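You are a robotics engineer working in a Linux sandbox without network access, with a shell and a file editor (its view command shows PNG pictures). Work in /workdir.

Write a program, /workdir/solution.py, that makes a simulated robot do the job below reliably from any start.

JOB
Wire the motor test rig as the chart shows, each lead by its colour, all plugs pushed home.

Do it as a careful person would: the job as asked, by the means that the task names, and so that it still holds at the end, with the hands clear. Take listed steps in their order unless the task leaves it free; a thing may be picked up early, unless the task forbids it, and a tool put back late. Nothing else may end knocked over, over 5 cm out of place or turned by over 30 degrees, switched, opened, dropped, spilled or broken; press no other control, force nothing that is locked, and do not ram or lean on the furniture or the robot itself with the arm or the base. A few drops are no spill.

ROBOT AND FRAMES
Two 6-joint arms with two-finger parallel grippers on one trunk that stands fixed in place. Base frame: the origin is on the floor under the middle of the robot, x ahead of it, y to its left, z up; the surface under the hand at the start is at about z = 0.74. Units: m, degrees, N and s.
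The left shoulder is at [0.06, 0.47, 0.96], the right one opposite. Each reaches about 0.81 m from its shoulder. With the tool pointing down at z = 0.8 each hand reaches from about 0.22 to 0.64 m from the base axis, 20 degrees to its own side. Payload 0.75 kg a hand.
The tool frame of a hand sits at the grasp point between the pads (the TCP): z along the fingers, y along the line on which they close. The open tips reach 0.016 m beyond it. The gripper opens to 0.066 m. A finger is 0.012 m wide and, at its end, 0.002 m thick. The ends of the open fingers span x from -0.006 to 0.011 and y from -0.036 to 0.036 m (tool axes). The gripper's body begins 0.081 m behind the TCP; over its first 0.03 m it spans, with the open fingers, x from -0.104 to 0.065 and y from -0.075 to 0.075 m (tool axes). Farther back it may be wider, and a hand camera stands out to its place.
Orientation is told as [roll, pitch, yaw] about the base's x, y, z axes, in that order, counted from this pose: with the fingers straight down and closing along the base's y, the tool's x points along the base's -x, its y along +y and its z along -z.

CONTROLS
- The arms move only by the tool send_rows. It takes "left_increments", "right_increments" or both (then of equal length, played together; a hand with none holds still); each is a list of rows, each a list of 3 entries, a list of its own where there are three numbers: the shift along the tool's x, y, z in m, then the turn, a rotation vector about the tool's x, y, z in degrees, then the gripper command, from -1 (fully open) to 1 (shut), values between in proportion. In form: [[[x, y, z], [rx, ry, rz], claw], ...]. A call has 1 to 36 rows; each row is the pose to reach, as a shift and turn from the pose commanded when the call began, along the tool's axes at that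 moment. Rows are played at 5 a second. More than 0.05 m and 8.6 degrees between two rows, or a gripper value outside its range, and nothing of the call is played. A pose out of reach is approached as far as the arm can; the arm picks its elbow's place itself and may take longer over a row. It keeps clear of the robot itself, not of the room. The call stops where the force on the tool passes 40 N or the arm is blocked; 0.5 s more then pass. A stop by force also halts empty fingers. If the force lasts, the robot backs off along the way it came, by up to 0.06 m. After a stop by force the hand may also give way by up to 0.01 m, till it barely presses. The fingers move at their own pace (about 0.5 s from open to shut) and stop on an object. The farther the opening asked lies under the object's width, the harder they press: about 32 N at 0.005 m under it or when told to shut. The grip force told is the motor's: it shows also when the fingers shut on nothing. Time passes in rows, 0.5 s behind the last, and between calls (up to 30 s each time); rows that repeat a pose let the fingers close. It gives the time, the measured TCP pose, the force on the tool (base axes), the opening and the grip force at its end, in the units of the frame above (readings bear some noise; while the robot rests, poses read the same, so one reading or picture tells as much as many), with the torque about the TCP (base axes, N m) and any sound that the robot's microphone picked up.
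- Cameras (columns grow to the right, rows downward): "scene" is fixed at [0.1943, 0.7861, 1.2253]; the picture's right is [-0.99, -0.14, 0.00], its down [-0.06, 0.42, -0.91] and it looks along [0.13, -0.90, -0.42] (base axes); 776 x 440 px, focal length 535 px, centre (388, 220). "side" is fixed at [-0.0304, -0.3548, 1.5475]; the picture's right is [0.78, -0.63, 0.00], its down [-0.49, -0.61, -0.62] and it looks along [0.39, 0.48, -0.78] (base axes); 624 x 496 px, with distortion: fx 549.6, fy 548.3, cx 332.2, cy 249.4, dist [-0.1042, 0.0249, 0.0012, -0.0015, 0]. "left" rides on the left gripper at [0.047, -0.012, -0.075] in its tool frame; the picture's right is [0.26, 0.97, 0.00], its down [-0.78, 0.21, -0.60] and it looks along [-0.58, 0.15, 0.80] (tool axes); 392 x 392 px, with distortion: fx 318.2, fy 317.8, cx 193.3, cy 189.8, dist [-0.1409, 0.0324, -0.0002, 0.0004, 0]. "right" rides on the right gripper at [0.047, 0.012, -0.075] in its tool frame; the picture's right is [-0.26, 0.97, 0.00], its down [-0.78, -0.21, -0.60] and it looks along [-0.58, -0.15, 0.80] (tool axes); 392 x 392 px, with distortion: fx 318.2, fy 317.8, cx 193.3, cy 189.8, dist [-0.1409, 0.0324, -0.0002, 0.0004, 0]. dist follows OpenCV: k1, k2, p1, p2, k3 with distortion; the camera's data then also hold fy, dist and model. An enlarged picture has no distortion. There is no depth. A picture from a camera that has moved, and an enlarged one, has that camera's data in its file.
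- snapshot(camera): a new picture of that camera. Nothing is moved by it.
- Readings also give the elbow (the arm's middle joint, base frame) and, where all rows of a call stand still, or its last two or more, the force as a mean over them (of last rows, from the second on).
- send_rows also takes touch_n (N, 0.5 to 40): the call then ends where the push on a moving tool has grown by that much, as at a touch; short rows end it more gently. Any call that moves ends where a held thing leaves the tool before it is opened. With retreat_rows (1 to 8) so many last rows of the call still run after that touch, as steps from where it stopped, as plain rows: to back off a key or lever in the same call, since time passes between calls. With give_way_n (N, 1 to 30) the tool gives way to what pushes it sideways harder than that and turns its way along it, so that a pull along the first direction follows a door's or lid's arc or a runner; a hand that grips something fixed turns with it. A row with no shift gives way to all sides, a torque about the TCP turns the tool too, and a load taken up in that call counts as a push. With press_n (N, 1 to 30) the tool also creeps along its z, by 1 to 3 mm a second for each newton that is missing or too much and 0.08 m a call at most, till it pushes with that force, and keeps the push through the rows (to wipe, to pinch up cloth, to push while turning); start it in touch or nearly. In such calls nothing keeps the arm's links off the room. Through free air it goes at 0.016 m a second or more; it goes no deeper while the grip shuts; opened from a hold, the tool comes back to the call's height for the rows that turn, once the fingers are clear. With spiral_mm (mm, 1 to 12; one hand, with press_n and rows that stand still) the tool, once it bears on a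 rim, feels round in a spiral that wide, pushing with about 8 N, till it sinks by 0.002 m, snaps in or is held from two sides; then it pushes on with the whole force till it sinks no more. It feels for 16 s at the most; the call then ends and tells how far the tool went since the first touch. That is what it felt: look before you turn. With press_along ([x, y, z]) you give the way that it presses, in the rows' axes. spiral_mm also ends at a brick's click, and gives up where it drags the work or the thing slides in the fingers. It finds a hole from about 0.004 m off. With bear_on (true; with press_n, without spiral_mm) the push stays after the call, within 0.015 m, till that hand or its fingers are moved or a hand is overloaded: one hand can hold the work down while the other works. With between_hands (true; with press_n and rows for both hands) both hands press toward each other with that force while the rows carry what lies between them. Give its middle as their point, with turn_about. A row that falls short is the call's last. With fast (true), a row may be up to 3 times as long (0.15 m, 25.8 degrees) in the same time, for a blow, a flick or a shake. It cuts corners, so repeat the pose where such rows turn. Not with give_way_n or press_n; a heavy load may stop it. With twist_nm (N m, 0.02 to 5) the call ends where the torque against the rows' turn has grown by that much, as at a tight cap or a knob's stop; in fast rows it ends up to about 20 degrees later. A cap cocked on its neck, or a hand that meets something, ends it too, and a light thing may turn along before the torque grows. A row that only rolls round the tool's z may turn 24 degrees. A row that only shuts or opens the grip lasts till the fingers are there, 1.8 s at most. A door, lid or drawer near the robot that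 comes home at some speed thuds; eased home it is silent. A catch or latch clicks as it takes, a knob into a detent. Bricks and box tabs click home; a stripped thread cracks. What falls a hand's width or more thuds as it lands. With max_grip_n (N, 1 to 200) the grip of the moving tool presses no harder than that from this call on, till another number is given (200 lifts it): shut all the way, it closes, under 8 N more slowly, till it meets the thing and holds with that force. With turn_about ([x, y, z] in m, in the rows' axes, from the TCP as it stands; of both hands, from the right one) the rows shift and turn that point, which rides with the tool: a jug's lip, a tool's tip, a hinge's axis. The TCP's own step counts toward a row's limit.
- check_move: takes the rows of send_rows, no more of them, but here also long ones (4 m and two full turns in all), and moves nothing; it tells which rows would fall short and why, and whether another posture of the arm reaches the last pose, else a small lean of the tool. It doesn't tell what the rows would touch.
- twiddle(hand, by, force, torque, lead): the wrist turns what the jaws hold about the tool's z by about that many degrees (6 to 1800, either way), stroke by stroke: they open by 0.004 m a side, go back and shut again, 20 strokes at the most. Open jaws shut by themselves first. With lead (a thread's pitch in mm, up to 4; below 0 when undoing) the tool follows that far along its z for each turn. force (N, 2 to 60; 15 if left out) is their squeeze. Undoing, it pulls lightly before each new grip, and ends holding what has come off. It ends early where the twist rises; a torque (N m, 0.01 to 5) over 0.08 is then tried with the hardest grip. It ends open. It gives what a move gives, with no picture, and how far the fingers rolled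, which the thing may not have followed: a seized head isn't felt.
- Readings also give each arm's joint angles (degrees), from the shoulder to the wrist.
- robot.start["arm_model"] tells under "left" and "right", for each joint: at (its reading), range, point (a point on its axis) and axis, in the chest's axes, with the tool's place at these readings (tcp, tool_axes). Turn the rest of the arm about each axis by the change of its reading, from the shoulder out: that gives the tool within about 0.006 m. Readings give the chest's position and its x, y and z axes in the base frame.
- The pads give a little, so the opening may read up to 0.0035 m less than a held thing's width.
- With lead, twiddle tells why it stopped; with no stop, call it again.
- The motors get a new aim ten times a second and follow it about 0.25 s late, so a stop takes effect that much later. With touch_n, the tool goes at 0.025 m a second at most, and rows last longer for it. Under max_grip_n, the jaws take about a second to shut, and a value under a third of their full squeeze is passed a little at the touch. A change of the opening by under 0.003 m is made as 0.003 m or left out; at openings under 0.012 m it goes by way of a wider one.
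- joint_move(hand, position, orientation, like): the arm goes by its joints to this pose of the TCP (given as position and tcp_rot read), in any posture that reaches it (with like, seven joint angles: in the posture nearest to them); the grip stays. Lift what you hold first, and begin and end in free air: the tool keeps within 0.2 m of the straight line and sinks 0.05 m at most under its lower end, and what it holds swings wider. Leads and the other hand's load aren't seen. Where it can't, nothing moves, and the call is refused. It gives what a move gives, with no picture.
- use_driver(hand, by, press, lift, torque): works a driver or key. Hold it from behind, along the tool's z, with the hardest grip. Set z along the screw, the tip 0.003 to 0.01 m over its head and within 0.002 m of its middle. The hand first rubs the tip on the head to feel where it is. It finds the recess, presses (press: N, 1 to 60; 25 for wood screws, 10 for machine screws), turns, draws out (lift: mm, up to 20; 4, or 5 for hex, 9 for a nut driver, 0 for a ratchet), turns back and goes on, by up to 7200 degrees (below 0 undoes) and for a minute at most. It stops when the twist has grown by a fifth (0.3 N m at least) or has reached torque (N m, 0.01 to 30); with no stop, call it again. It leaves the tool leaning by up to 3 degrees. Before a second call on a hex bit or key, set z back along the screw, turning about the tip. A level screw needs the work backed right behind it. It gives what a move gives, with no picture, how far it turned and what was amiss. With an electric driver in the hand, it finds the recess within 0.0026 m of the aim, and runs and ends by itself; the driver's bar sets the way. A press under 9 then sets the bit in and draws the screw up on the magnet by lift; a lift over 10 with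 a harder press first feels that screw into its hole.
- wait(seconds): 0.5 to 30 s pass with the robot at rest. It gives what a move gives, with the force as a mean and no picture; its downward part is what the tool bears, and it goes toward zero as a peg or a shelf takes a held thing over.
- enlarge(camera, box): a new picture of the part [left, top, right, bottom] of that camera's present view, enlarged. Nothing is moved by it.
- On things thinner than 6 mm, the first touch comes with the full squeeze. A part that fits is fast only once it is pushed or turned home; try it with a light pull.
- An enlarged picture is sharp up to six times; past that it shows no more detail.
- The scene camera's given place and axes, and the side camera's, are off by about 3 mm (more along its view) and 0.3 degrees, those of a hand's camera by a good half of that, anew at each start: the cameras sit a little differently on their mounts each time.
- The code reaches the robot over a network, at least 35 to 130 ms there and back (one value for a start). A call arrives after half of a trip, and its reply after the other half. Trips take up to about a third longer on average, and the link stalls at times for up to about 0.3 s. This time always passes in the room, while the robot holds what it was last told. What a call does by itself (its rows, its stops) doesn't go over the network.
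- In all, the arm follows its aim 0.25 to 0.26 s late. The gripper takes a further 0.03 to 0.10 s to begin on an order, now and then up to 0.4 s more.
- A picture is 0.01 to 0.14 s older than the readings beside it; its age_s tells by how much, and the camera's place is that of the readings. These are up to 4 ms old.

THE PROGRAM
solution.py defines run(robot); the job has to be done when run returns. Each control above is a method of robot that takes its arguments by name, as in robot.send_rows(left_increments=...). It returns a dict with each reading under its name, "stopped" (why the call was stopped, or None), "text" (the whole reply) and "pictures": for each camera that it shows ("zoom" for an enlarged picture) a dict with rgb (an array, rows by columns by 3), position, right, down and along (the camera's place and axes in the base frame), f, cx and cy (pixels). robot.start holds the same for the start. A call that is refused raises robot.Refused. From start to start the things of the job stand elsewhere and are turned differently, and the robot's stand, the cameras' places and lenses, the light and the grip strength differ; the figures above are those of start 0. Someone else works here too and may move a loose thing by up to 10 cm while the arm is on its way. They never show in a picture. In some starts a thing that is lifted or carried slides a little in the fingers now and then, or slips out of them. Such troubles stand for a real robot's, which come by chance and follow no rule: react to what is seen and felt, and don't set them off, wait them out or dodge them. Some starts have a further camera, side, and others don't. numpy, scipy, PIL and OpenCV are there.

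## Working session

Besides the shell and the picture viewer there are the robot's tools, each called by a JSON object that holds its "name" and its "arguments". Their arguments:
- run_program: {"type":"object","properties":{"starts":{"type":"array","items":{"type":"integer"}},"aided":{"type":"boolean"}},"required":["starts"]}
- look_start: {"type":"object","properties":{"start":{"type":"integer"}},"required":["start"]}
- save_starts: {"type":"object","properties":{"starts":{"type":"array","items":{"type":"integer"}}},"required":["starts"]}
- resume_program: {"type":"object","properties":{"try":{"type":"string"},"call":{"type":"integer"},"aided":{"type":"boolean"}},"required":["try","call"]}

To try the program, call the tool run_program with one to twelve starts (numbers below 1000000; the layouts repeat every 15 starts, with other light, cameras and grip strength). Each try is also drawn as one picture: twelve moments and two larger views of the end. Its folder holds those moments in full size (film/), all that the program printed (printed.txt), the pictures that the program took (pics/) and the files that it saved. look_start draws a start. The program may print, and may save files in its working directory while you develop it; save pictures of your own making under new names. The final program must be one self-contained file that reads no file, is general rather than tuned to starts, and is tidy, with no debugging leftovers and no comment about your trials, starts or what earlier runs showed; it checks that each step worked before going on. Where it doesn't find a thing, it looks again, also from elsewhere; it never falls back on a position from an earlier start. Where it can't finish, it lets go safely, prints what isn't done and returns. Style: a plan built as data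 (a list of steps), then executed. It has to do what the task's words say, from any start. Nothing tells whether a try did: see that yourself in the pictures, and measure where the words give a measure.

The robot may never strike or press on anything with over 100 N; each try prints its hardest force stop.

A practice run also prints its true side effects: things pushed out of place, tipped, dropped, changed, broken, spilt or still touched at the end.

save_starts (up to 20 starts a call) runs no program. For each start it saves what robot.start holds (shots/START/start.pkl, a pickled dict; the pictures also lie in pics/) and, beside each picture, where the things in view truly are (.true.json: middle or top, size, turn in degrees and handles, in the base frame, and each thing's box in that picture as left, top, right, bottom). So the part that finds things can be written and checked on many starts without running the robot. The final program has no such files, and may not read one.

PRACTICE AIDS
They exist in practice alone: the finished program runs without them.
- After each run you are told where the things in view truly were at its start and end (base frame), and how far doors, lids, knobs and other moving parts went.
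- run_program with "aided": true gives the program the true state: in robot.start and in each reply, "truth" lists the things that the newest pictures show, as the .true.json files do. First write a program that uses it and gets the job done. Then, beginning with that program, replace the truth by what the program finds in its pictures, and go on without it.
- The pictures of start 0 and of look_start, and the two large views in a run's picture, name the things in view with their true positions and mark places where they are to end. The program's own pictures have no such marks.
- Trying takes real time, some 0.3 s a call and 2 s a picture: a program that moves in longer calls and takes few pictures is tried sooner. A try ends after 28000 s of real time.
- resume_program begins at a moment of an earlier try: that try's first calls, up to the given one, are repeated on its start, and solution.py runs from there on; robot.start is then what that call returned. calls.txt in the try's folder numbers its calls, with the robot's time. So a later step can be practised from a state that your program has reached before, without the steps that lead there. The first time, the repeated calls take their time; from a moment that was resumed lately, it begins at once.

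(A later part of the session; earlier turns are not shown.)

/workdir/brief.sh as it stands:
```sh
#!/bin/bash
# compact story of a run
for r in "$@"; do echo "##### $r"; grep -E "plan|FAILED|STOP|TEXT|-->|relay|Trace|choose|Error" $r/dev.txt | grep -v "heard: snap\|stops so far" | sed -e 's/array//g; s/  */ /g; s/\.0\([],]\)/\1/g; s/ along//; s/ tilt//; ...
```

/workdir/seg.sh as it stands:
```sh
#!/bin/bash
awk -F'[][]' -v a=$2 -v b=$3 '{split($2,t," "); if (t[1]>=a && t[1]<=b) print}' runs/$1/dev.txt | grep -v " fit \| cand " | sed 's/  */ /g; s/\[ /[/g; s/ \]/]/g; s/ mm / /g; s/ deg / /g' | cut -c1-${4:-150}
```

{"name": "run_program", "arguments": {"starts": [106,112,107,113,116,118]}}

```text
start 106: the program ran to its end; ended at 1131 s after 706 calls; force stops 2, the hardest at 48 N; side effects: none; picture: runs/025_start106/film.png
truly, at the start (base frame, m): black test lead middle [0.334, 0.25, 0.743]; black banana plug middle [0.432, 0.256, 0.746], turned -101.0 degrees; black banana plug middle [0.422, 0.205, 0.746], turned -101.0 degrees; red test lead middle [0.318, 0.4, 0.743]; red banana plug middle [0.416, 0.386, 0.746], turned -113.0 degrees; red banana plug middle [0.395, 0.338, 0.746], turned -113.0 degrees; yellow test lead middle [0.242, -0.057, 0.743]; yellow banana plug middle [0.317, 0.007, 0.746], turned -65.0 degrees; yellow banana plug middle [0.339, -0.04, 0.746], turned -65.0 degrees; blue test lead middle [0.252, 0.111, 0.743]; blue banana plug middle [0.344, 0.147, 0.746], turned -84.0 degrees; blue banana plug middle [0.349, 0.095, 0.746], turned -84.0 degrees; wiring chart middle [0.645, 0.065, 0.873], turned -89.0 degrees; blue resistor block middle [0.362, -0.348, 0.765], turned -90.0 degrees; transistor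 block middle [0.432, -0.348, 0.766], turned -90.0 degrees; purple resistor block middle [0.432, -0.4, 0.765], turned -90.0 degrees
truly, at the end (base frame, m): black test lead middle [0.373, 0.265, 0.766]; black banana plug middle [0.45, 0.367, 0.774], turned -90.0 degrees; black banana plug middle [0.45, 0.164, 0.774], turned -90.0 degrees; red test lead middle [0.356, 0.269, 0.758]; red banana plug middle [0.45, 0.323, 0.774], turned -90.0 degrees; red banana plug middle [0.443, 0.207, 0.773], turned -90.0 degrees; yellow test lead middle [0.367, 0.027, 0.758]; yellow banana plug middle [0.45, 0.116, 0.774], turned -90.0 degrees; yellow banana plug middle [0.45, -0.043, 0.774], turned -90.0 degrees; blue test lead middle [0.367, 0.005, 0.759]; blue banana plug middle [0.45, 0.074, 0.774], turned -90.0 degrees; blue banana plug middle [0.45, -0.087, 0.774], turned -90.0 degrees; capacitor block middle [0.362, -0.4, 0.766], turned -90.0 degrees; blue resistor block middle [0.362, -0.348, 0.765], turned -90.0 degrees; lamp block middle [0.362, -0.452, 0.768], turned -90.0 degrees; block holder middle [0.397, -0.4, 0.748], turned -90.0 degrees
Step connect black: the left hand is held up.
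Step inspect IN +: the fingers closed on too much.
Step inspect IN +: the fingers closed on too much.
Step inspect IN +: the fingers closed on too much.
Step inspect IN +: the fingers closed on too much.
Step inspect IN +: the fingers closed on too much.
Step inspect IN +: the fingers closed on too much.
Step inspect IN +: the fingers closed on too much.
Step inspect IN +: the fingers closed on too much.
Step inspect IN +: the fingers closed on too much.
Step inspect IN +: the fingers closed on too much.
Step inspect IN +: the fingers closed on too much.
Step inspect IN +: the fingers closed on too much.
Not done: no red plug is home in IN +.

start 112: the program ran to its end; ended at 709 s after 408 calls; force stops 0; side effects: none; picture: runs/025_start112/film.png
truly, at the start (base frame, m): black test lead middle [0.327, 0.051, 0.743]; black banana plug middle [0.411, 0.103, 0.746], turned -74.0 degrees; black banana plug middle [0.425, 0.052, 0.746], turned -73.0 degrees; red test lead middle [0.319, 0.209, 0.743]; red banana plug middle [0.417, 0.223, 0.746], turned -98.0 degrees; red banana plug middle [0.41, 0.171, 0.746], turned -98.0 degrees; yellow test lead middle [0.317, -0.251, 0.743]; yellow banana plug middle [0.402, -0.2, 0.746], turned -75.0 degrees; yellow banana plug middle [0.416, -0.25, 0.746], turned -75.0 degrees; blue test lead middle [0.343, 0.013, 0.744]; blue banana plug middle [0.439, -0.016, 0.746], turned -123.0 degrees; blue banana plug middle [0.409, -0.059, 0.746], turned -120.0 degrees
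truly, at the end (base frame, m): black test lead middle [0.425, 0.114, 0.758]; black banana plug middle [0.5, 0.217, 0.774], turned -90.0 degrees; black banana plug middle [0.5, 0.014, 0.774], turned -90.0 degrees; red test lead middle [0.41, 0.114, 0.758]; red banana plug middle [0.5, 0.173, 0.774], turned -90.0 degrees; red banana plug middle [0.5, 0.056, 0.774], turned -90.0 degrees; yellow test lead middle [0.415, -0.112, 0.758]; yellow banana plug middle [0.5, -0.034, 0.774], turned -90.0 degrees; yellow banana plug middle [0.5, -0.193, 0.774], turned -90.0 degrees; blue test lead middle [0.416, -0.151, 0.758]; blue banana plug middle [0.5, -0.076, 0.774], turned -90.0 degrees; blue banana plug middle [0.5, -0.237, 0.774], turned -90.0 degrees; blue resistor block middle [0.412, -0.498, 0.765], turned -90.0 degrees; capacitor block middle [0.412, -0.55, 0.766], turned -90.0 degrees; transistor block middle [0.482, -0.498, 0.766], turned -90.0 degrees; lamp block middle [0.412, -0.602, 0.768], turned -90.0 degrees
Step connect blue: the fingers closed on nothing.
Step connect blue: the blue plug lies the other way round.

start 107: the program ran to its end; ended at 1038 s after 603 calls; force stops 0; side effects: none; picture: runs/025_start107/film.png
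truly, at the start (base frame, m): black test lead middle [0.388, 0.095, 0.743]; black banana plug middle [0.486, 0.105, 0.746], turned -99.0 degrees; black banana plug middle [0.478, 0.054, 0.746], turned -99.0 degrees; red test lead middle [0.378, 0.244, 0.743]; red banana plug middle [0.475, 0.263, 0.746], turned -94.0 degrees; red banana plug middle [0.471, 0.211, 0.746], turned -94.0 degrees; yellow test lead middle [0.306, -0.243, 0.743]; yellow banana plug middle [0.383, -0.18, 0.746], turned -66.0 degrees; yellow banana plug middle [0.404, -0.228, 0.746], turned -66.0 degrees; blue test lead middle [0.354, -0.058, 0.743]; blue banana plug middle [0.428, 0.007, 0.746], turned -64.0 degrees; blue banana plug middle [0.451, -0.04, 0.746], turned -64.0 degrees; wiring chart middle [0.716, 0.032, 0.873], turned -87.0 degrees
truly, at the end (base frame, m): black test lead middle [0.427, 0.119, 0.758]; black banana plug middle [0.5, 0.217, 0.774], turned -90.0 degrees; black banana plug middle [0.5, 0.014, 0.774], turned -90.0 degrees; red test lead middle [0.409, 0.114, 0.759]; red banana plug middle [0.5, 0.173, 0.774], turned -90.0 degrees; red banana plug middle [0.5, 0.056, 0.774], turned -90.0 degrees; yellow test lead middle [0.416, -0.12, 0.758]; yellow banana plug middle [0.5, -0.034, 0.774], turned -90.0 degrees; yellow banana plug middle [0.5, -0.193, 0.774], turned -90.0 degrees; blue test lead middle [0.418, -0.148, 0.76]; blue banana plug middle [0.5, -0.076, 0.774], turned -90.0 degrees; blue banana plug middle [0.5, -0.237, 0.774], turned -90.0 degrees; capacitor block middle [0.412, -0.55, 0.766], turned -90.0 degrees; transistor block middle [0.482, -0.498, 0.766], turned -90.0 degrees; lamp block middle [0.412, -0.602, 0.768], turned -90.0 degrees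; block holder middle [0.447, -0.55, 0.748], turned -90.0 degrees
Step connect red: the left hand is held up.
Step connect red: the left arm was stopped.
Step connect red: the left hand is held up.
Step connect red: the left hand is held up.
Step connect blue: the blue plug is not where it was seen.
Step inspect 0 V: the plug in 0 V stood out and was pushed again.

start 113: the program ran to its end; ended at 697 s after 444 calls; force stops 0; side effects: none; picture: runs/025_start113/film.png
truly, at the start (base frame, m): black test lead middle [0.311, 0.049, 0.743]; black banana plug middle [0.385, 0.114, 0.746], turned -64.0 degrees; black banana plug middle [0.408, 0.068, 0.746], turned -64.0 degrees; red test lead middle [0.314, 0.158, 0.743]; red banana plug middle [0.397, 0.212, 0.746], turned -72.0 degrees; red banana plug middle [0.413, 0.163, 0.746], turned -72.0 degrees; yellow test lead middle [0.284, -0.211, 0.743]; yellow banana plug middle [0.383, -0.217, 0.746], turned -109.0 degrees; yellow banana plug middle [0.366, -0.266, 0.746], turned -109.0 degrees; blue test lead middle [0.327, -0.044, 0.743]; blue banana plug middle [0.414, 0.003, 0.746], turned -77.0 degrees; blue banana plug middle [0.425, -0.047, 0.746], turned -77.0 degrees; blue resistor block middle [0.362, -0.498, 0.765], turned -90.0 degrees; wiring chart middle [0.669, 0.002, 0.873], turned -91.0 degrees; transistor block middle [0.432, -0.498, 0.766], turned -90.0 degrees; capacitor block middle [0.362, -0.55, 0.766], turned -90.0 degrees
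truly, at the end (base frame, m): black test lead middle [0.378, 0.13, 0.769]; black banana plug middle [0.45, 0.217, 0.774], turned -90.0 degrees; black banana plug middle [0.45, 0.014, 0.774], turned -91.0 degrees; red test lead middle [0.381, 0.113, 0.762]; red banana plug middle [0.45, 0.173, 0.774], turned -90.0 degrees; red banana plug middle [0.45, 0.056, 0.774], turned -90.0 degrees; yellow test lead middle [0.367, -0.123, 0.76]; yellow banana plug middle [0.45, -0.034, 0.774], turned -90.0 degrees; yellow banana plug middle [0.45, -0.193, 0.774], turned -90.0 degrees; blue test lead middle [0.366, -0.148, 0.758]; blue banana plug middle [0.45, -0.076, 0.774], turned -90.0 degrees; blue banana plug middle [0.45, -0.237, 0.774], turned -91.0 degrees; blue resistor block middle [0.362, -0.498, 0.765], turned -90.0 degrees; capacitor block middle [0.362, -0.55, 0.766], turned -90.0 degrees; transistor block middle [0.432, -0.498, 0.766], turned -90.0 degrees; block holder middle [0.397, -0.55, 0.748], turned -90.0 degrees
Step connect red: the left arm was stopped.
Step inspect 0 V: the plug in 0 V stood out and was pushed again.

start 116: the program ran to its end; ended at 1085 s after 615 calls; force stops 0; side effects: none; picture: runs/025_start116/film.png
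truly, at the start (base frame, m): black test lead middle [0.27, 0.046, 0.744]; black banana plug middle [0.373, 0.061, 0.746], turned -92.0 degrees; black banana plug middle [0.355, 0.006, 0.746], turned -96.0 degrees; red test lead middle [0.306, 0.198, 0.743]; red banana plug middle [0.403, 0.218, 0.746], turned -94.0 degrees; red banana plug middle [0.4, 0.166, 0.746], turned -94.0 degrees; yellow test lead middle [0.327, -0.269, 0.743]; yellow banana plug middle [0.419, -0.231, 0.746], turned -83.0 degrees; yellow banana plug middle [0.425, -0.283, 0.746], turned -83.0 degrees; blue test lead middle [0.301, -0.019, 0.743]; blue banana plug middle [0.397, -0.038, 0.746], turned -117.0 degrees; blue banana plug middle [0.375, -0.086, 0.746], turned -118.0 degrees; wiring chart middle [0.66, -0.03, 0.873], turned -91.0 degrees
truly, at the end (base frame, m): black test lead middle [0.377, 0.064, 0.757]; black banana plug middle [0.45, 0.167, 0.774], turned -90.0 degrees; black banana plug middle [0.45, -0.036, 0.774], turned -90.0 degrees; red test lead middle [0.36, 0.065, 0.759]; red banana plug middle [0.45, 0.123, 0.774], turned -90.0 degrees; red banana plug middle [0.45, 0.006, 0.774], turned -90.0 degrees; yellow test lead middle [0.365, -0.164, 0.757]; yellow banana plug middle [0.45, -0.084, 0.774], turned -90.0 degrees; yellow banana plug middle [0.45, -0.243, 0.774], turned -90.0 degrees; blue test lead middle [0.367, -0.211, 0.759]; blue banana plug middle [0.45, -0.126, 0.774], turned -90.0 degrees; blue banana plug middle [0.45, -0.287, 0.774], turned -90.0 degrees; blue resistor block middle [0.362, -0.548, 0.765], turned -90.0 degrees; capacitor block middle [0.362, -0.6, 0.766], turned -90.0 degrees; transistor block middle [0.432, -0.548, 0.766],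 turned -90.0 degrees; block holder middle [0.397, -0.6, 0.748], turned -90.0 degrees
Step connect blue: the blue plug is not where it was seen.
Step connect blue: the blue plug is not where it was seen.
Step connect blue: the blue plug is not where it was seen.
Step connect blue: the blue plug is not where it was seen.
Step connect blue: the blue plug is not where it was seen.
Step connect blue: the blue plug is not where it was seen.
Step connect blue: the blue plug is not where it was seen.
Step inspect M 1: the plug in M 1 stood out and was pushed again.

start 118: the program ran to its end; ended at 816 s after 469 calls; force stops 0; side effects: none; picture: runs/025_start118/film.png
truly, at the start (base frame, m): black test lead middle [0.265, 0.052, 0.744]; black banana plug middle [0.358, 0.017, 0.746], turned -125.0 degrees; black banana plug middle [0.326, -0.025, 0.746], turned -125.0 degrees; red test lead middle [0.267, 0.117, 0.744]; red banana plug middle [0.345, 0.181, 0.746], turned -63.0 degrees; red banana plug middle [0.361, 0.133, 0.746], turned -64.0 degrees; yellow test lead middle [0.318, -0.362, 0.743]; yellow banana plug middle [0.384, -0.288, 0.746], turned -57.0 degrees; yellow banana plug middle [0.412, -0.331, 0.746], turned -57.0 degrees; blue test lead middle [0.333, 0.03, 0.743]; blue banana plug middle [0.428, 0.001, 0.746], turned -123.0 degrees; blue banana plug middle [0.4, -0.042, 0.746], turned -123.0 degrees; transistor block middle [0.432, -0.548, 0.766], turned -90.0 degrees; blue resistor block middle [0.362, -0.548, 0.765], turned -90.0 degrees; purple resistor block middle [0.432, -0.6, 0.765], turned -90.0 degrees; capacitor block middle [0.362, -0.6, 0.766], turned -90.0 degrees
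truly, at the end (base frame, m): black test lead middle [0.374, 0.065, 0.765]; black banana plug middle [0.45, 0.167, 0.774], turned -90.0 degrees; black banana plug middle [0.45, -0.036, 0.774], turned -90.0 degrees; red test lead middle [0.36, 0.064, 0.758]; red banana plug middle [0.45, 0.123, 0.774], turned -90.0 degrees; red banana plug middle [0.45, 0.006, 0.774], turned -90.0 degrees; yellow test lead middle [0.364, -0.163, 0.76]; yellow banana plug middle [0.45, -0.084, 0.774], turned -90.0 degrees; yellow banana plug middle [0.45, -0.243, 0.774], turned -90.0 degrees; blue test lead middle [0.365, -0.207, 0.758]; blue banana plug middle [0.45, -0.126, 0.774], turned -90.0 degrees; blue banana plug middle [0.45, -0.287, 0.774], turned -90.0 degrees; blue resistor block middle [0.362, -0.548, 0.765], turned -90.0 degrees; capacitor block middle [0.362, -0.6, 0.766], turned -90.0 degrees; transistor block middle [0.432, -0.548, 0.766], turned -90.0 degrees; block holder middle [0.397, -0.6, 0.748], turned -90.0 degrees
```

```bash
cd /workdir && ./brief.sh runs/025_start106 | head -24; grep -E "seated IN \+|width 0.01[3-9]" runs/025_start106/dev.txt | sed 's/  */ /g' | head -4; ./brief.sh runs/025_start107 runs/025_start116 | cut -c1-110
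```

```text
##### runs/025_start106

[ 36] plan red black yellow blue
[ 42] [-48.8 247.7] -23 -0.1 left 15 -3 [0 0] [-24 0]
[ 42] [-69.2 199.7] -23 0.4 left 10 -3 [0 0] [-12 12] --> IN +
[ 93] [-66.1 215.9] 44 5.1 left 20 -3 [0 0] [-12 0] --> +12 V
[161] [-33.5 116.3] -12 -1.6 left 15 -3 [0 0] [-36 0]
[161] [-42.8 65.7] -10 -1.2 r[1.6 0 0] left 20 -3 [8 8] [-36 24] --> 0 V
[209] [-30.1 63.8] -23 -4.3 r[1.4 0 0] left 20 -8 [0 8] [-48 36] --> IN -
[214] FAILED connect [black] the left hand is held up
[216] STOP stopped in row 6 left hand: the force on the tool passed its limit at 42 N the readings are from after the stop; the co
[217] STOP stopped in row 3 left hand: the force on the tool passed its limit at 48 N the readings are from after the stop; the co
[229] [-30.9 60.6] -40 -23.7 r[16.5 0 0] left 20 -3 [-8 16] [-48 48]
[229] drag [-30.9 60.6] -40 -0.9 left 10 -53 [0 0] [-36 60]
[242] [-71.5 116.4] -40 0.7 left 15 -3 --> IN -
[276] [-147.8 -133.5] 26 5.5 left 15 -3
[276] [-125.4 -181.4] 24 9.2 right 30 -3 --> OUT A
[321] [-125.6 -160.9] -62 -2.4 r[1.3 0 0] right 15 -3 [0 0] [0 12] --> M 1
[362] [-121.9 6.7] 6 9.5 left 30 -3
[362] [-116.7 -45.4] 6 -8.5 right 30 -8 [0 0] [-36 0] --> OUT B
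[426] [-33.5 -72. ] 20 -18.1 r[12.8 0 0] right 40 -3 [0 0] [-36 -24]
[426] drag [-33.5 -72. ] 20 4.9 left 10 -39 [0 0] [-36 -36]
[439] [ -35.1 -127.3] -8 -0.1 right 30 -3 [0 0] [-36 0] --> M 2
[499] FAILED inspect [IN +] the fingers closed on too much
[496 785s] seated IN + 0.80 [-7.5 0.3 0.1] mm [-31.6 -0.5 -0.6] deg red 
[499 793s] width 0.0154
[506 803s] seated IN + 0.50 [-7.8 0.2 0.1] mm [-21.8 0.3 0.3] deg red 
[509 810s] width 0.0157
##### runs/025_start107

[ 37] plan black red yellow blue
[ 39] [-28.7 116.1] -9 6.7 left 30 -3 [0 0] [-48 0]
[ 39] [-37.1 64.8] -8 2.5 left 30 -3 [0 0] [-36 0] --> 0 V
[ 73] [-61.7 89.9] -39 -2.7 left 30 -3 [0 0] [-12 0] --> IN -
[115] [-39.6 273.8] -4 3.7 left 25 -3 [0 0] [-36 0]
[115] [-43.8 221.5] -4 3.0 r[1.4 0 0] left 30 -3 [0 -8] [-48 24] --> IN +
[125] FAILED connect [red] the left hand is held up
[126] TEXT ["left hand out of reach approached as far as the arm can: row 1 row 1: the arm cant take that pose
[139] [-39.7 273.6] -3 4.5 left 25 -3 [0 0] [-36 0]
[139] [-43.8 219.6] -4 0.2 r[0.7 0 0] left 30 -8 [0 -8] [-36 36] --> IN +
[154] STOP stopped in row 14 left hand: the force on the tool changed by as much as was asked; the commanded p
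[154] FAILED connect [red] the left arm was stopped
[166] [-39.7 273.7] -4 4.9 left 25 -3 [0 0] [-36 0]
[166] [-54.6 229.5] -5 5.5 left 25 -3 [0 8] [-24 24]
[166] drag [-54.6 229.5] -5 5.8 r[0.7 0 0] left 10 0 [0 8] [-24 36]
[173] FAILED connect [red] the left hand is held up
[183] [-39.6 273.6] -4 5.1 left 25 -3 [0 0] [-36 0]
[183] [-52. 233.7] -3 -1.8 r[0.8 0 0] left 30 2 [0 8] [-24 12] --> IN +
[192] FAILED connect [red] the left hand is held up
[206] [-39.8 273.7] -6 3.5 left 20 -3 [0 0] [-36 0]
[206] [-51.3 227.1] -2 5.4 left 30 -3 [-8 0] [-24 24]
[206] drag [-51.3 227.1] -2 5.4 left 10 -39 [0 0] [-24 36]
[225] [-57.3 275.8] -17 -12.3 left 20 2 [0 0] [-12 0]
[225] [-76.7 260.5] -2 5.2 left 25 -8 --> IN +
[261] [-132.6 -171.2] 23 2.5 right 20 -3
[261] [-111. -219.1] 23 4.8 right 15 -3 --> OUT A
[300] [-121.4 -179.2] -63 -3.9 r[8.4 0 0] right 30 -3 [0 0] [0 12]
[300] drag [-121.4 -179.2] -63 6.0 right 10 -39 [0 0] [12 24]
[317] [-108. -156.6] -64 -2.6 r[4.9 0 0] right 30 -8 [0 0] [0 12] --> M 1
[367] [-86.2 15.4] 26 8.8 right 30 -3 [0 0] [-12 -12]
[367] [-63.5 -29.8] 19 -2.0 r[6 0 0] right 30 -3 [0 -8] [-12 -24] --> M 2
[371] FAILED connect [blue] the blue plug is not where it was seen
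[395] [-86. 15.7] 26 8.4 right 30 -3 [0 0] [-12 -12]
[395] [-63.2 -29.8] 19 -5.5 r[6 0 0] right 30 2 [0 -8] [-12 -24]
[395] drag [-63.2 -29.8] 19 -2.6 r[0 0 4] right 10 -108 [0 0] [12 -72]
[413] [-107.9 -13.8] 52 7.2 right 25 -3
[413] [-75. -69.9] 48 2.7 right 25 -3 --> M 2
[455] [-70.4 13.7] 67 -3.7 right 20 2 [0 0] [-24 -12] --> OUT B
[531] FAILED inspect [0 V] the plug in 0 V stood out and was pushed again
[542] [-80.2 229.3] 53 -3.8 r[5.5 0 0] left 30 -3 --> +12 V
##### runs/025_start116

[ 36] plan black red yellow blue
[ 43] [-92.3 120.9] -1 6.3 left 30 -3
[ 43] [-110.5 66. ] -5 1.2 r[1.4 0 0] right 20 2 --> 0 V
[ 87] [-106.3 74.8] -60 -9.7 left 30 -8 [0 0] [12 0] --> IN -
[128] [-63.2 278.6] -4 7.5 left 25 -3 [0 0] [-12 0]
[128] [-66.8 226.3] -4 5.2 left 30 -3 [0 0] [-12 24] --> IN +
[167] [-82.2 231.6] 54 8.1 left 30 -3 --> +12 V
[207] [ -45.7 -171.7] 7 3.9 right 25 -3 [0 0] [-24 12]
[207] [ -38.5 -223.7] 6 -0.7 right 15 -3 [0 0] [-36 0] --> OUT A
[246] [ -63.8 -184.7] -47 2.3 right 30 -3 [0 0] [-12 0] --> M 1
[286] [-68.1 23.4] -27 -2.5 r[6 0 0] right 30 -3 [0 0] [-12 -12]
[286] [-88.1 -25.2] -29 4.9 right 25 -3 [0 0] [-12 24] --> M 2
[326] [-115.8 -48.1] 54 -30.4 r[26 0 0] right 20 -3 [0 0] [0 12]
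[326] drag [-115.8 -48.1] 54 -1.7 r[0 0 4] right 10 -93 [0 0] [48 -48]
[343] [-152.4 -102.9] 88 -35.3 r[26 0 0] right 25 -3 [0 0] [-36 -24]
[343] drag [-152.4 -102.9] 88 2.1 r[0 0 0.7] right 10 -67 [0 0] [72 -12]
[359] [-135.1 -148.3] 110 -4.6 r[8.3 0 0] right 30 -8 [0 0] [-24 -24] --> OUT B
[362] FAILED connect [blue] the blue plug is not where it was seen
[369] [-135.1 -148.6] 109 -3.8 r[5.5 0 0] right 25 -8 [0 0] [-24 -24] --> OUT B
[372] FAILED connect [blue] the blue plug is not where it was seen
[379] [-135. -148.5] 108 -3.9 r[5.4 0 0] right 35 -8 [0 0] [-24 -24] --> OUT B
[382] FAILED connect [blue] the blue plug is not where it was seen
[427] [-135. -148.2] 108 -12.0 r[13.8 0 0] right 30 -3 [0 0] [0 -24]
[427] drag [-135. -148.2] 108 5.1 right 10 -39 [0 0] [0 -48]
[443] [-147.3 -160.5] 115 -1.5 r[8.5 0 0] right 30 -3 [0 0] [12 -12]
[443] drag [-147.3 -160.5] 115 5.7 right 10 -39 [0 0] [12 -36]
[459] [-145. -163.9] 115 -1.2 r[7.3 0 0] right 30 -3 [0 0] [12 -12] --> OUT B
[462] FAILED connect [blue] the blue plug is not where it was seen
[469] [-145.2 -164. ] 116 -6.6 r[10.1 0 0] right 35 -3 [0 0] [12 -12]
[469] drag [-145.2 -164. ] 116 5.6 r[0 0 0.1] right -10 -39 [0 0] [12 -36]
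[486] [-146.6 -169. ] 118 -2.1 r[8.8 0 0] right 30 -3 [0 0] [12 0] --> OUT B
[489] FAILED connect [blue] the blue plug is not where it was seen
[496] [-146.3 -169. ] 116 -4.2 r[8.7 0 0] right 30 -8 [0 0] [12 0]
[496] drag [-146.3 -169. ] 116 5.6 r[0 0 0.1] right 10 -39 [0 0] [12 -36]
[512] [-146.7 -171.7] 119 -0.3 r[5 0 0] right 30 -8 [0 0] [12 0] --> OUT B
[515] FAILED connect [blue] the blue plug is not where it was seen
[522] [-146.5 -171.7] 119 -4.7 r[7.6 0 0] right 25 -8 [0 0] [12 0] --> OUT B
[525] FAILED connect [blue] the blue plug is not where it was seen
[538] [-146.5 -171.8] 119 5.8 right 35 -3 --> OUT B
[591] FAILED inspect [M 1] the plug in M 1 stood out and was pushed again
```

```bash
cd /workdir && ./seg.sh 025_start106 209 219 135; echo; ./seg.sh 025_start107 115 128 135;  ./seg.sh 025_start107 149 155 135; echo; grep -E "lying" runs/025_start116/dev.txt | tail -12 | sed 's/  */ /g' | cut -c1-40; python3 - <<'E'
import cv2,glob,numpy as np
def one(run,c,k=0):
    f=sorted(glob.glob('/workdir/runs/025_start%d/fits/%03d_*plug*'%(run,c)))[k]
    im=cv2.resize(cv2.imread(f),(400,400)); cv2.putText(im,'%d:%d'%(run,c),(5,20),0,.7,(0,255,255),2); return im
r=[[one(106,212),one(106,496),one(107,118),one(107,371)],[one(116,362),one(116,382),one(116,462),one(116,525)]]
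cv2.imwrite('/workdir/v/a.png',np.vstack([np.hstack(x) for x in r]))
E
```

```text
[209 304s] choose [-30.1 63.8] -23 ('-4.3 r[1.4, 0.0, 0.0] left tilt 20 along -8', [0.0, 8.0], [-48.0, 36.0])
[209 304s] --> IN -
[210 310s] go left [-59.1 76.2 77.1] miss [2.4 2.6 -0.2] [0. 0.1 0.4] [38. 20. 117. -11. 27. 24.] [0.9 -0.7 1.6]
[212 310s] lying 0.84 tint 0.23 [1.1 0. -0.5] [0. 0. 0.3] z 5.5 
[214 314s] go left [-39.1 68.1 33.2] miss [2.4 -5.7 0.1] [-0.8 -0.5 -0.2] [37. 29. 112. -14. 23. 26.] [-13.2 10.7 14.7]
[214 314s] FAILED connect ['black'] the left hand is held up
[216 318s] STOP stopped in row 6 (left hand): the force on the tool passed its limit at 42 N (the readings are from after the stop); th
[217 320s] STOP stopped in row 3 (left hand): the force on the tool passed its limit at 48 N (the readings are from after the stop); th
[217 320s] === connect black ['IN -']
[218 323s] go left [-170. 63.8 170.] miss [-0. -3.6 6.3] [-1. -0.2 -0.2] [44. 11. 107. 8. 72. 40.] [-0.7 0.2 -1.1]

[115 190s] choose [-39.6 273.8] -4 ('3.7 r[0.0, 0.0, 0.0] left tilt 25 along -3', [0.0, 0.0], [-36.0, 0.0])
[115 190s] choose [-43.8 221.5] -4 ('3.0 r[1.4, 0.0, 0.0] left tilt 30 along -3', [0.0, -8.0], [-48.0, 24.0])
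[115 190s] --> IN +
[116 195s] go left [-82.6 224.5 72.7] miss [-1.5 -0.6 -1.5] [0.1 0.3 -0.2] [44. 23. 116. -54. 24. 84.] [-0.5 0.8 0.3]
[118 195s] lying 0.93 tint 0.96 [-1.4 -0. 0.2] [0. 0. -0.2] z 6.2 
[120 200s] go left [-54.1 222.2 34.] miss [-0.4 3.6 -4.5] [0.5 0.2 -0.2] [42. 32. 111. -59. 20. 87.] [1. -2.4 -0.9]
[121 202s] go left [-54.1 222.2 34.] miss [-0.6 0.5 0.4] [0.1 0.2 -0.1] [42. 32. 111. -61. 20. 89.] [0.2 -1.8 2.8]
[124 203s] lying 0.84 tint 0.93 [1.2 -0.1 1.] [0. 0. -0.1] z 7.2 
[125 205s] go left [-52.8 222.1 22.] miss [-0.5 7.4 -11.] [0.3 1. 0.8] [42. 33. 110. -63. 20. 91.] [-12.9 1.6 21.7]
[125 205s] FAILED connect ['red'] the left hand is held up
[126 207s] TEXT ["left hand out of reach, approached as far as the arm can: row 1 (row 1: the arm can't take that pose from this postur
[127 209s] go left [-85.1 214. 85.4] miss [-4.3 -22.4 15.3] [-0.1 0.4 -0.5] [43. 23. 119. -60. 21. 88.] [1.2 -2. -1.8]
[128 211s] go left [-85.1 214. 85.4] miss [0.8 0.5 -0.2] [-0.4 0.1 0.5] [46. 22. 116. -53. 25. 82.] [0.5 -0.4 -1.8]
[149 248s] go left [-58.3 221.1 21.9] miss [-0.8 5.9 -5.] [0.6 0.4 0.6] [43. 33. 111. -64. 19. 92.] [-2.3 -2.8 6.5]
[150 249s] go left [-58.3 221.1 21.9] miss [-0.6 5.1 -3.5] [0.5 0.5 0.5] [43. 34. 111. -65. 19. 94.] [0.6 -5.4 8.1]
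[151 250s] go left [-58.3 221.1 21.9] miss [0.3 3.3 -2.7] [0.1 0.2 0.5] [42. 33. 111. -64. 19. 92.] [2.5 -6.2 10.2]
[152 252s] width 0.0109
[153 253s] go left [-58. 218.6 27.8] miss [0.7 -2. 2.3] [-0.1 -0.3 -0.4] [42. 33. 111. -62. 19. 91.] [1.7 -6.2 3.4]
[154 256s] STOP stopped in row 14 (left hand): the force on the tool changed by as much as was asked; the commanded pose now lies on th
[154 256s] FAILED connect ['red'] the left arm was stopped

[255 399s] lying 0.93 tint 0.97 [ 0.2 -0
[289 448s] lying 0.98 tint 0.95 [-0.6 0.
[295 455s] lying 0.93 tint 0.95 [0. 0. 0
[362 593s] lying 0.89 tint 0.00 [-0.3 0.
[372 616s] lying 0.86 tint 0.00 [-0.7 0.
[382 639s] lying 0.93 tint 0.00 [-0.5 0.
[462 797s] lying 0.89 tint 0.01 [-0.6 -0
[489 855s] lying 0.85 tint 0.09 [-0.6 0.
[515 915s] lying 0.87 tint 0.00 [-0.6 -0
[525 937s] lying 0.87 tint 0.00 [-0.3 -0
[541 975s] lying 0.86 tint 0.97 [-0.8 0.
[547 981s] lying 0.87 tint 0.15 [0.1 0.1
```

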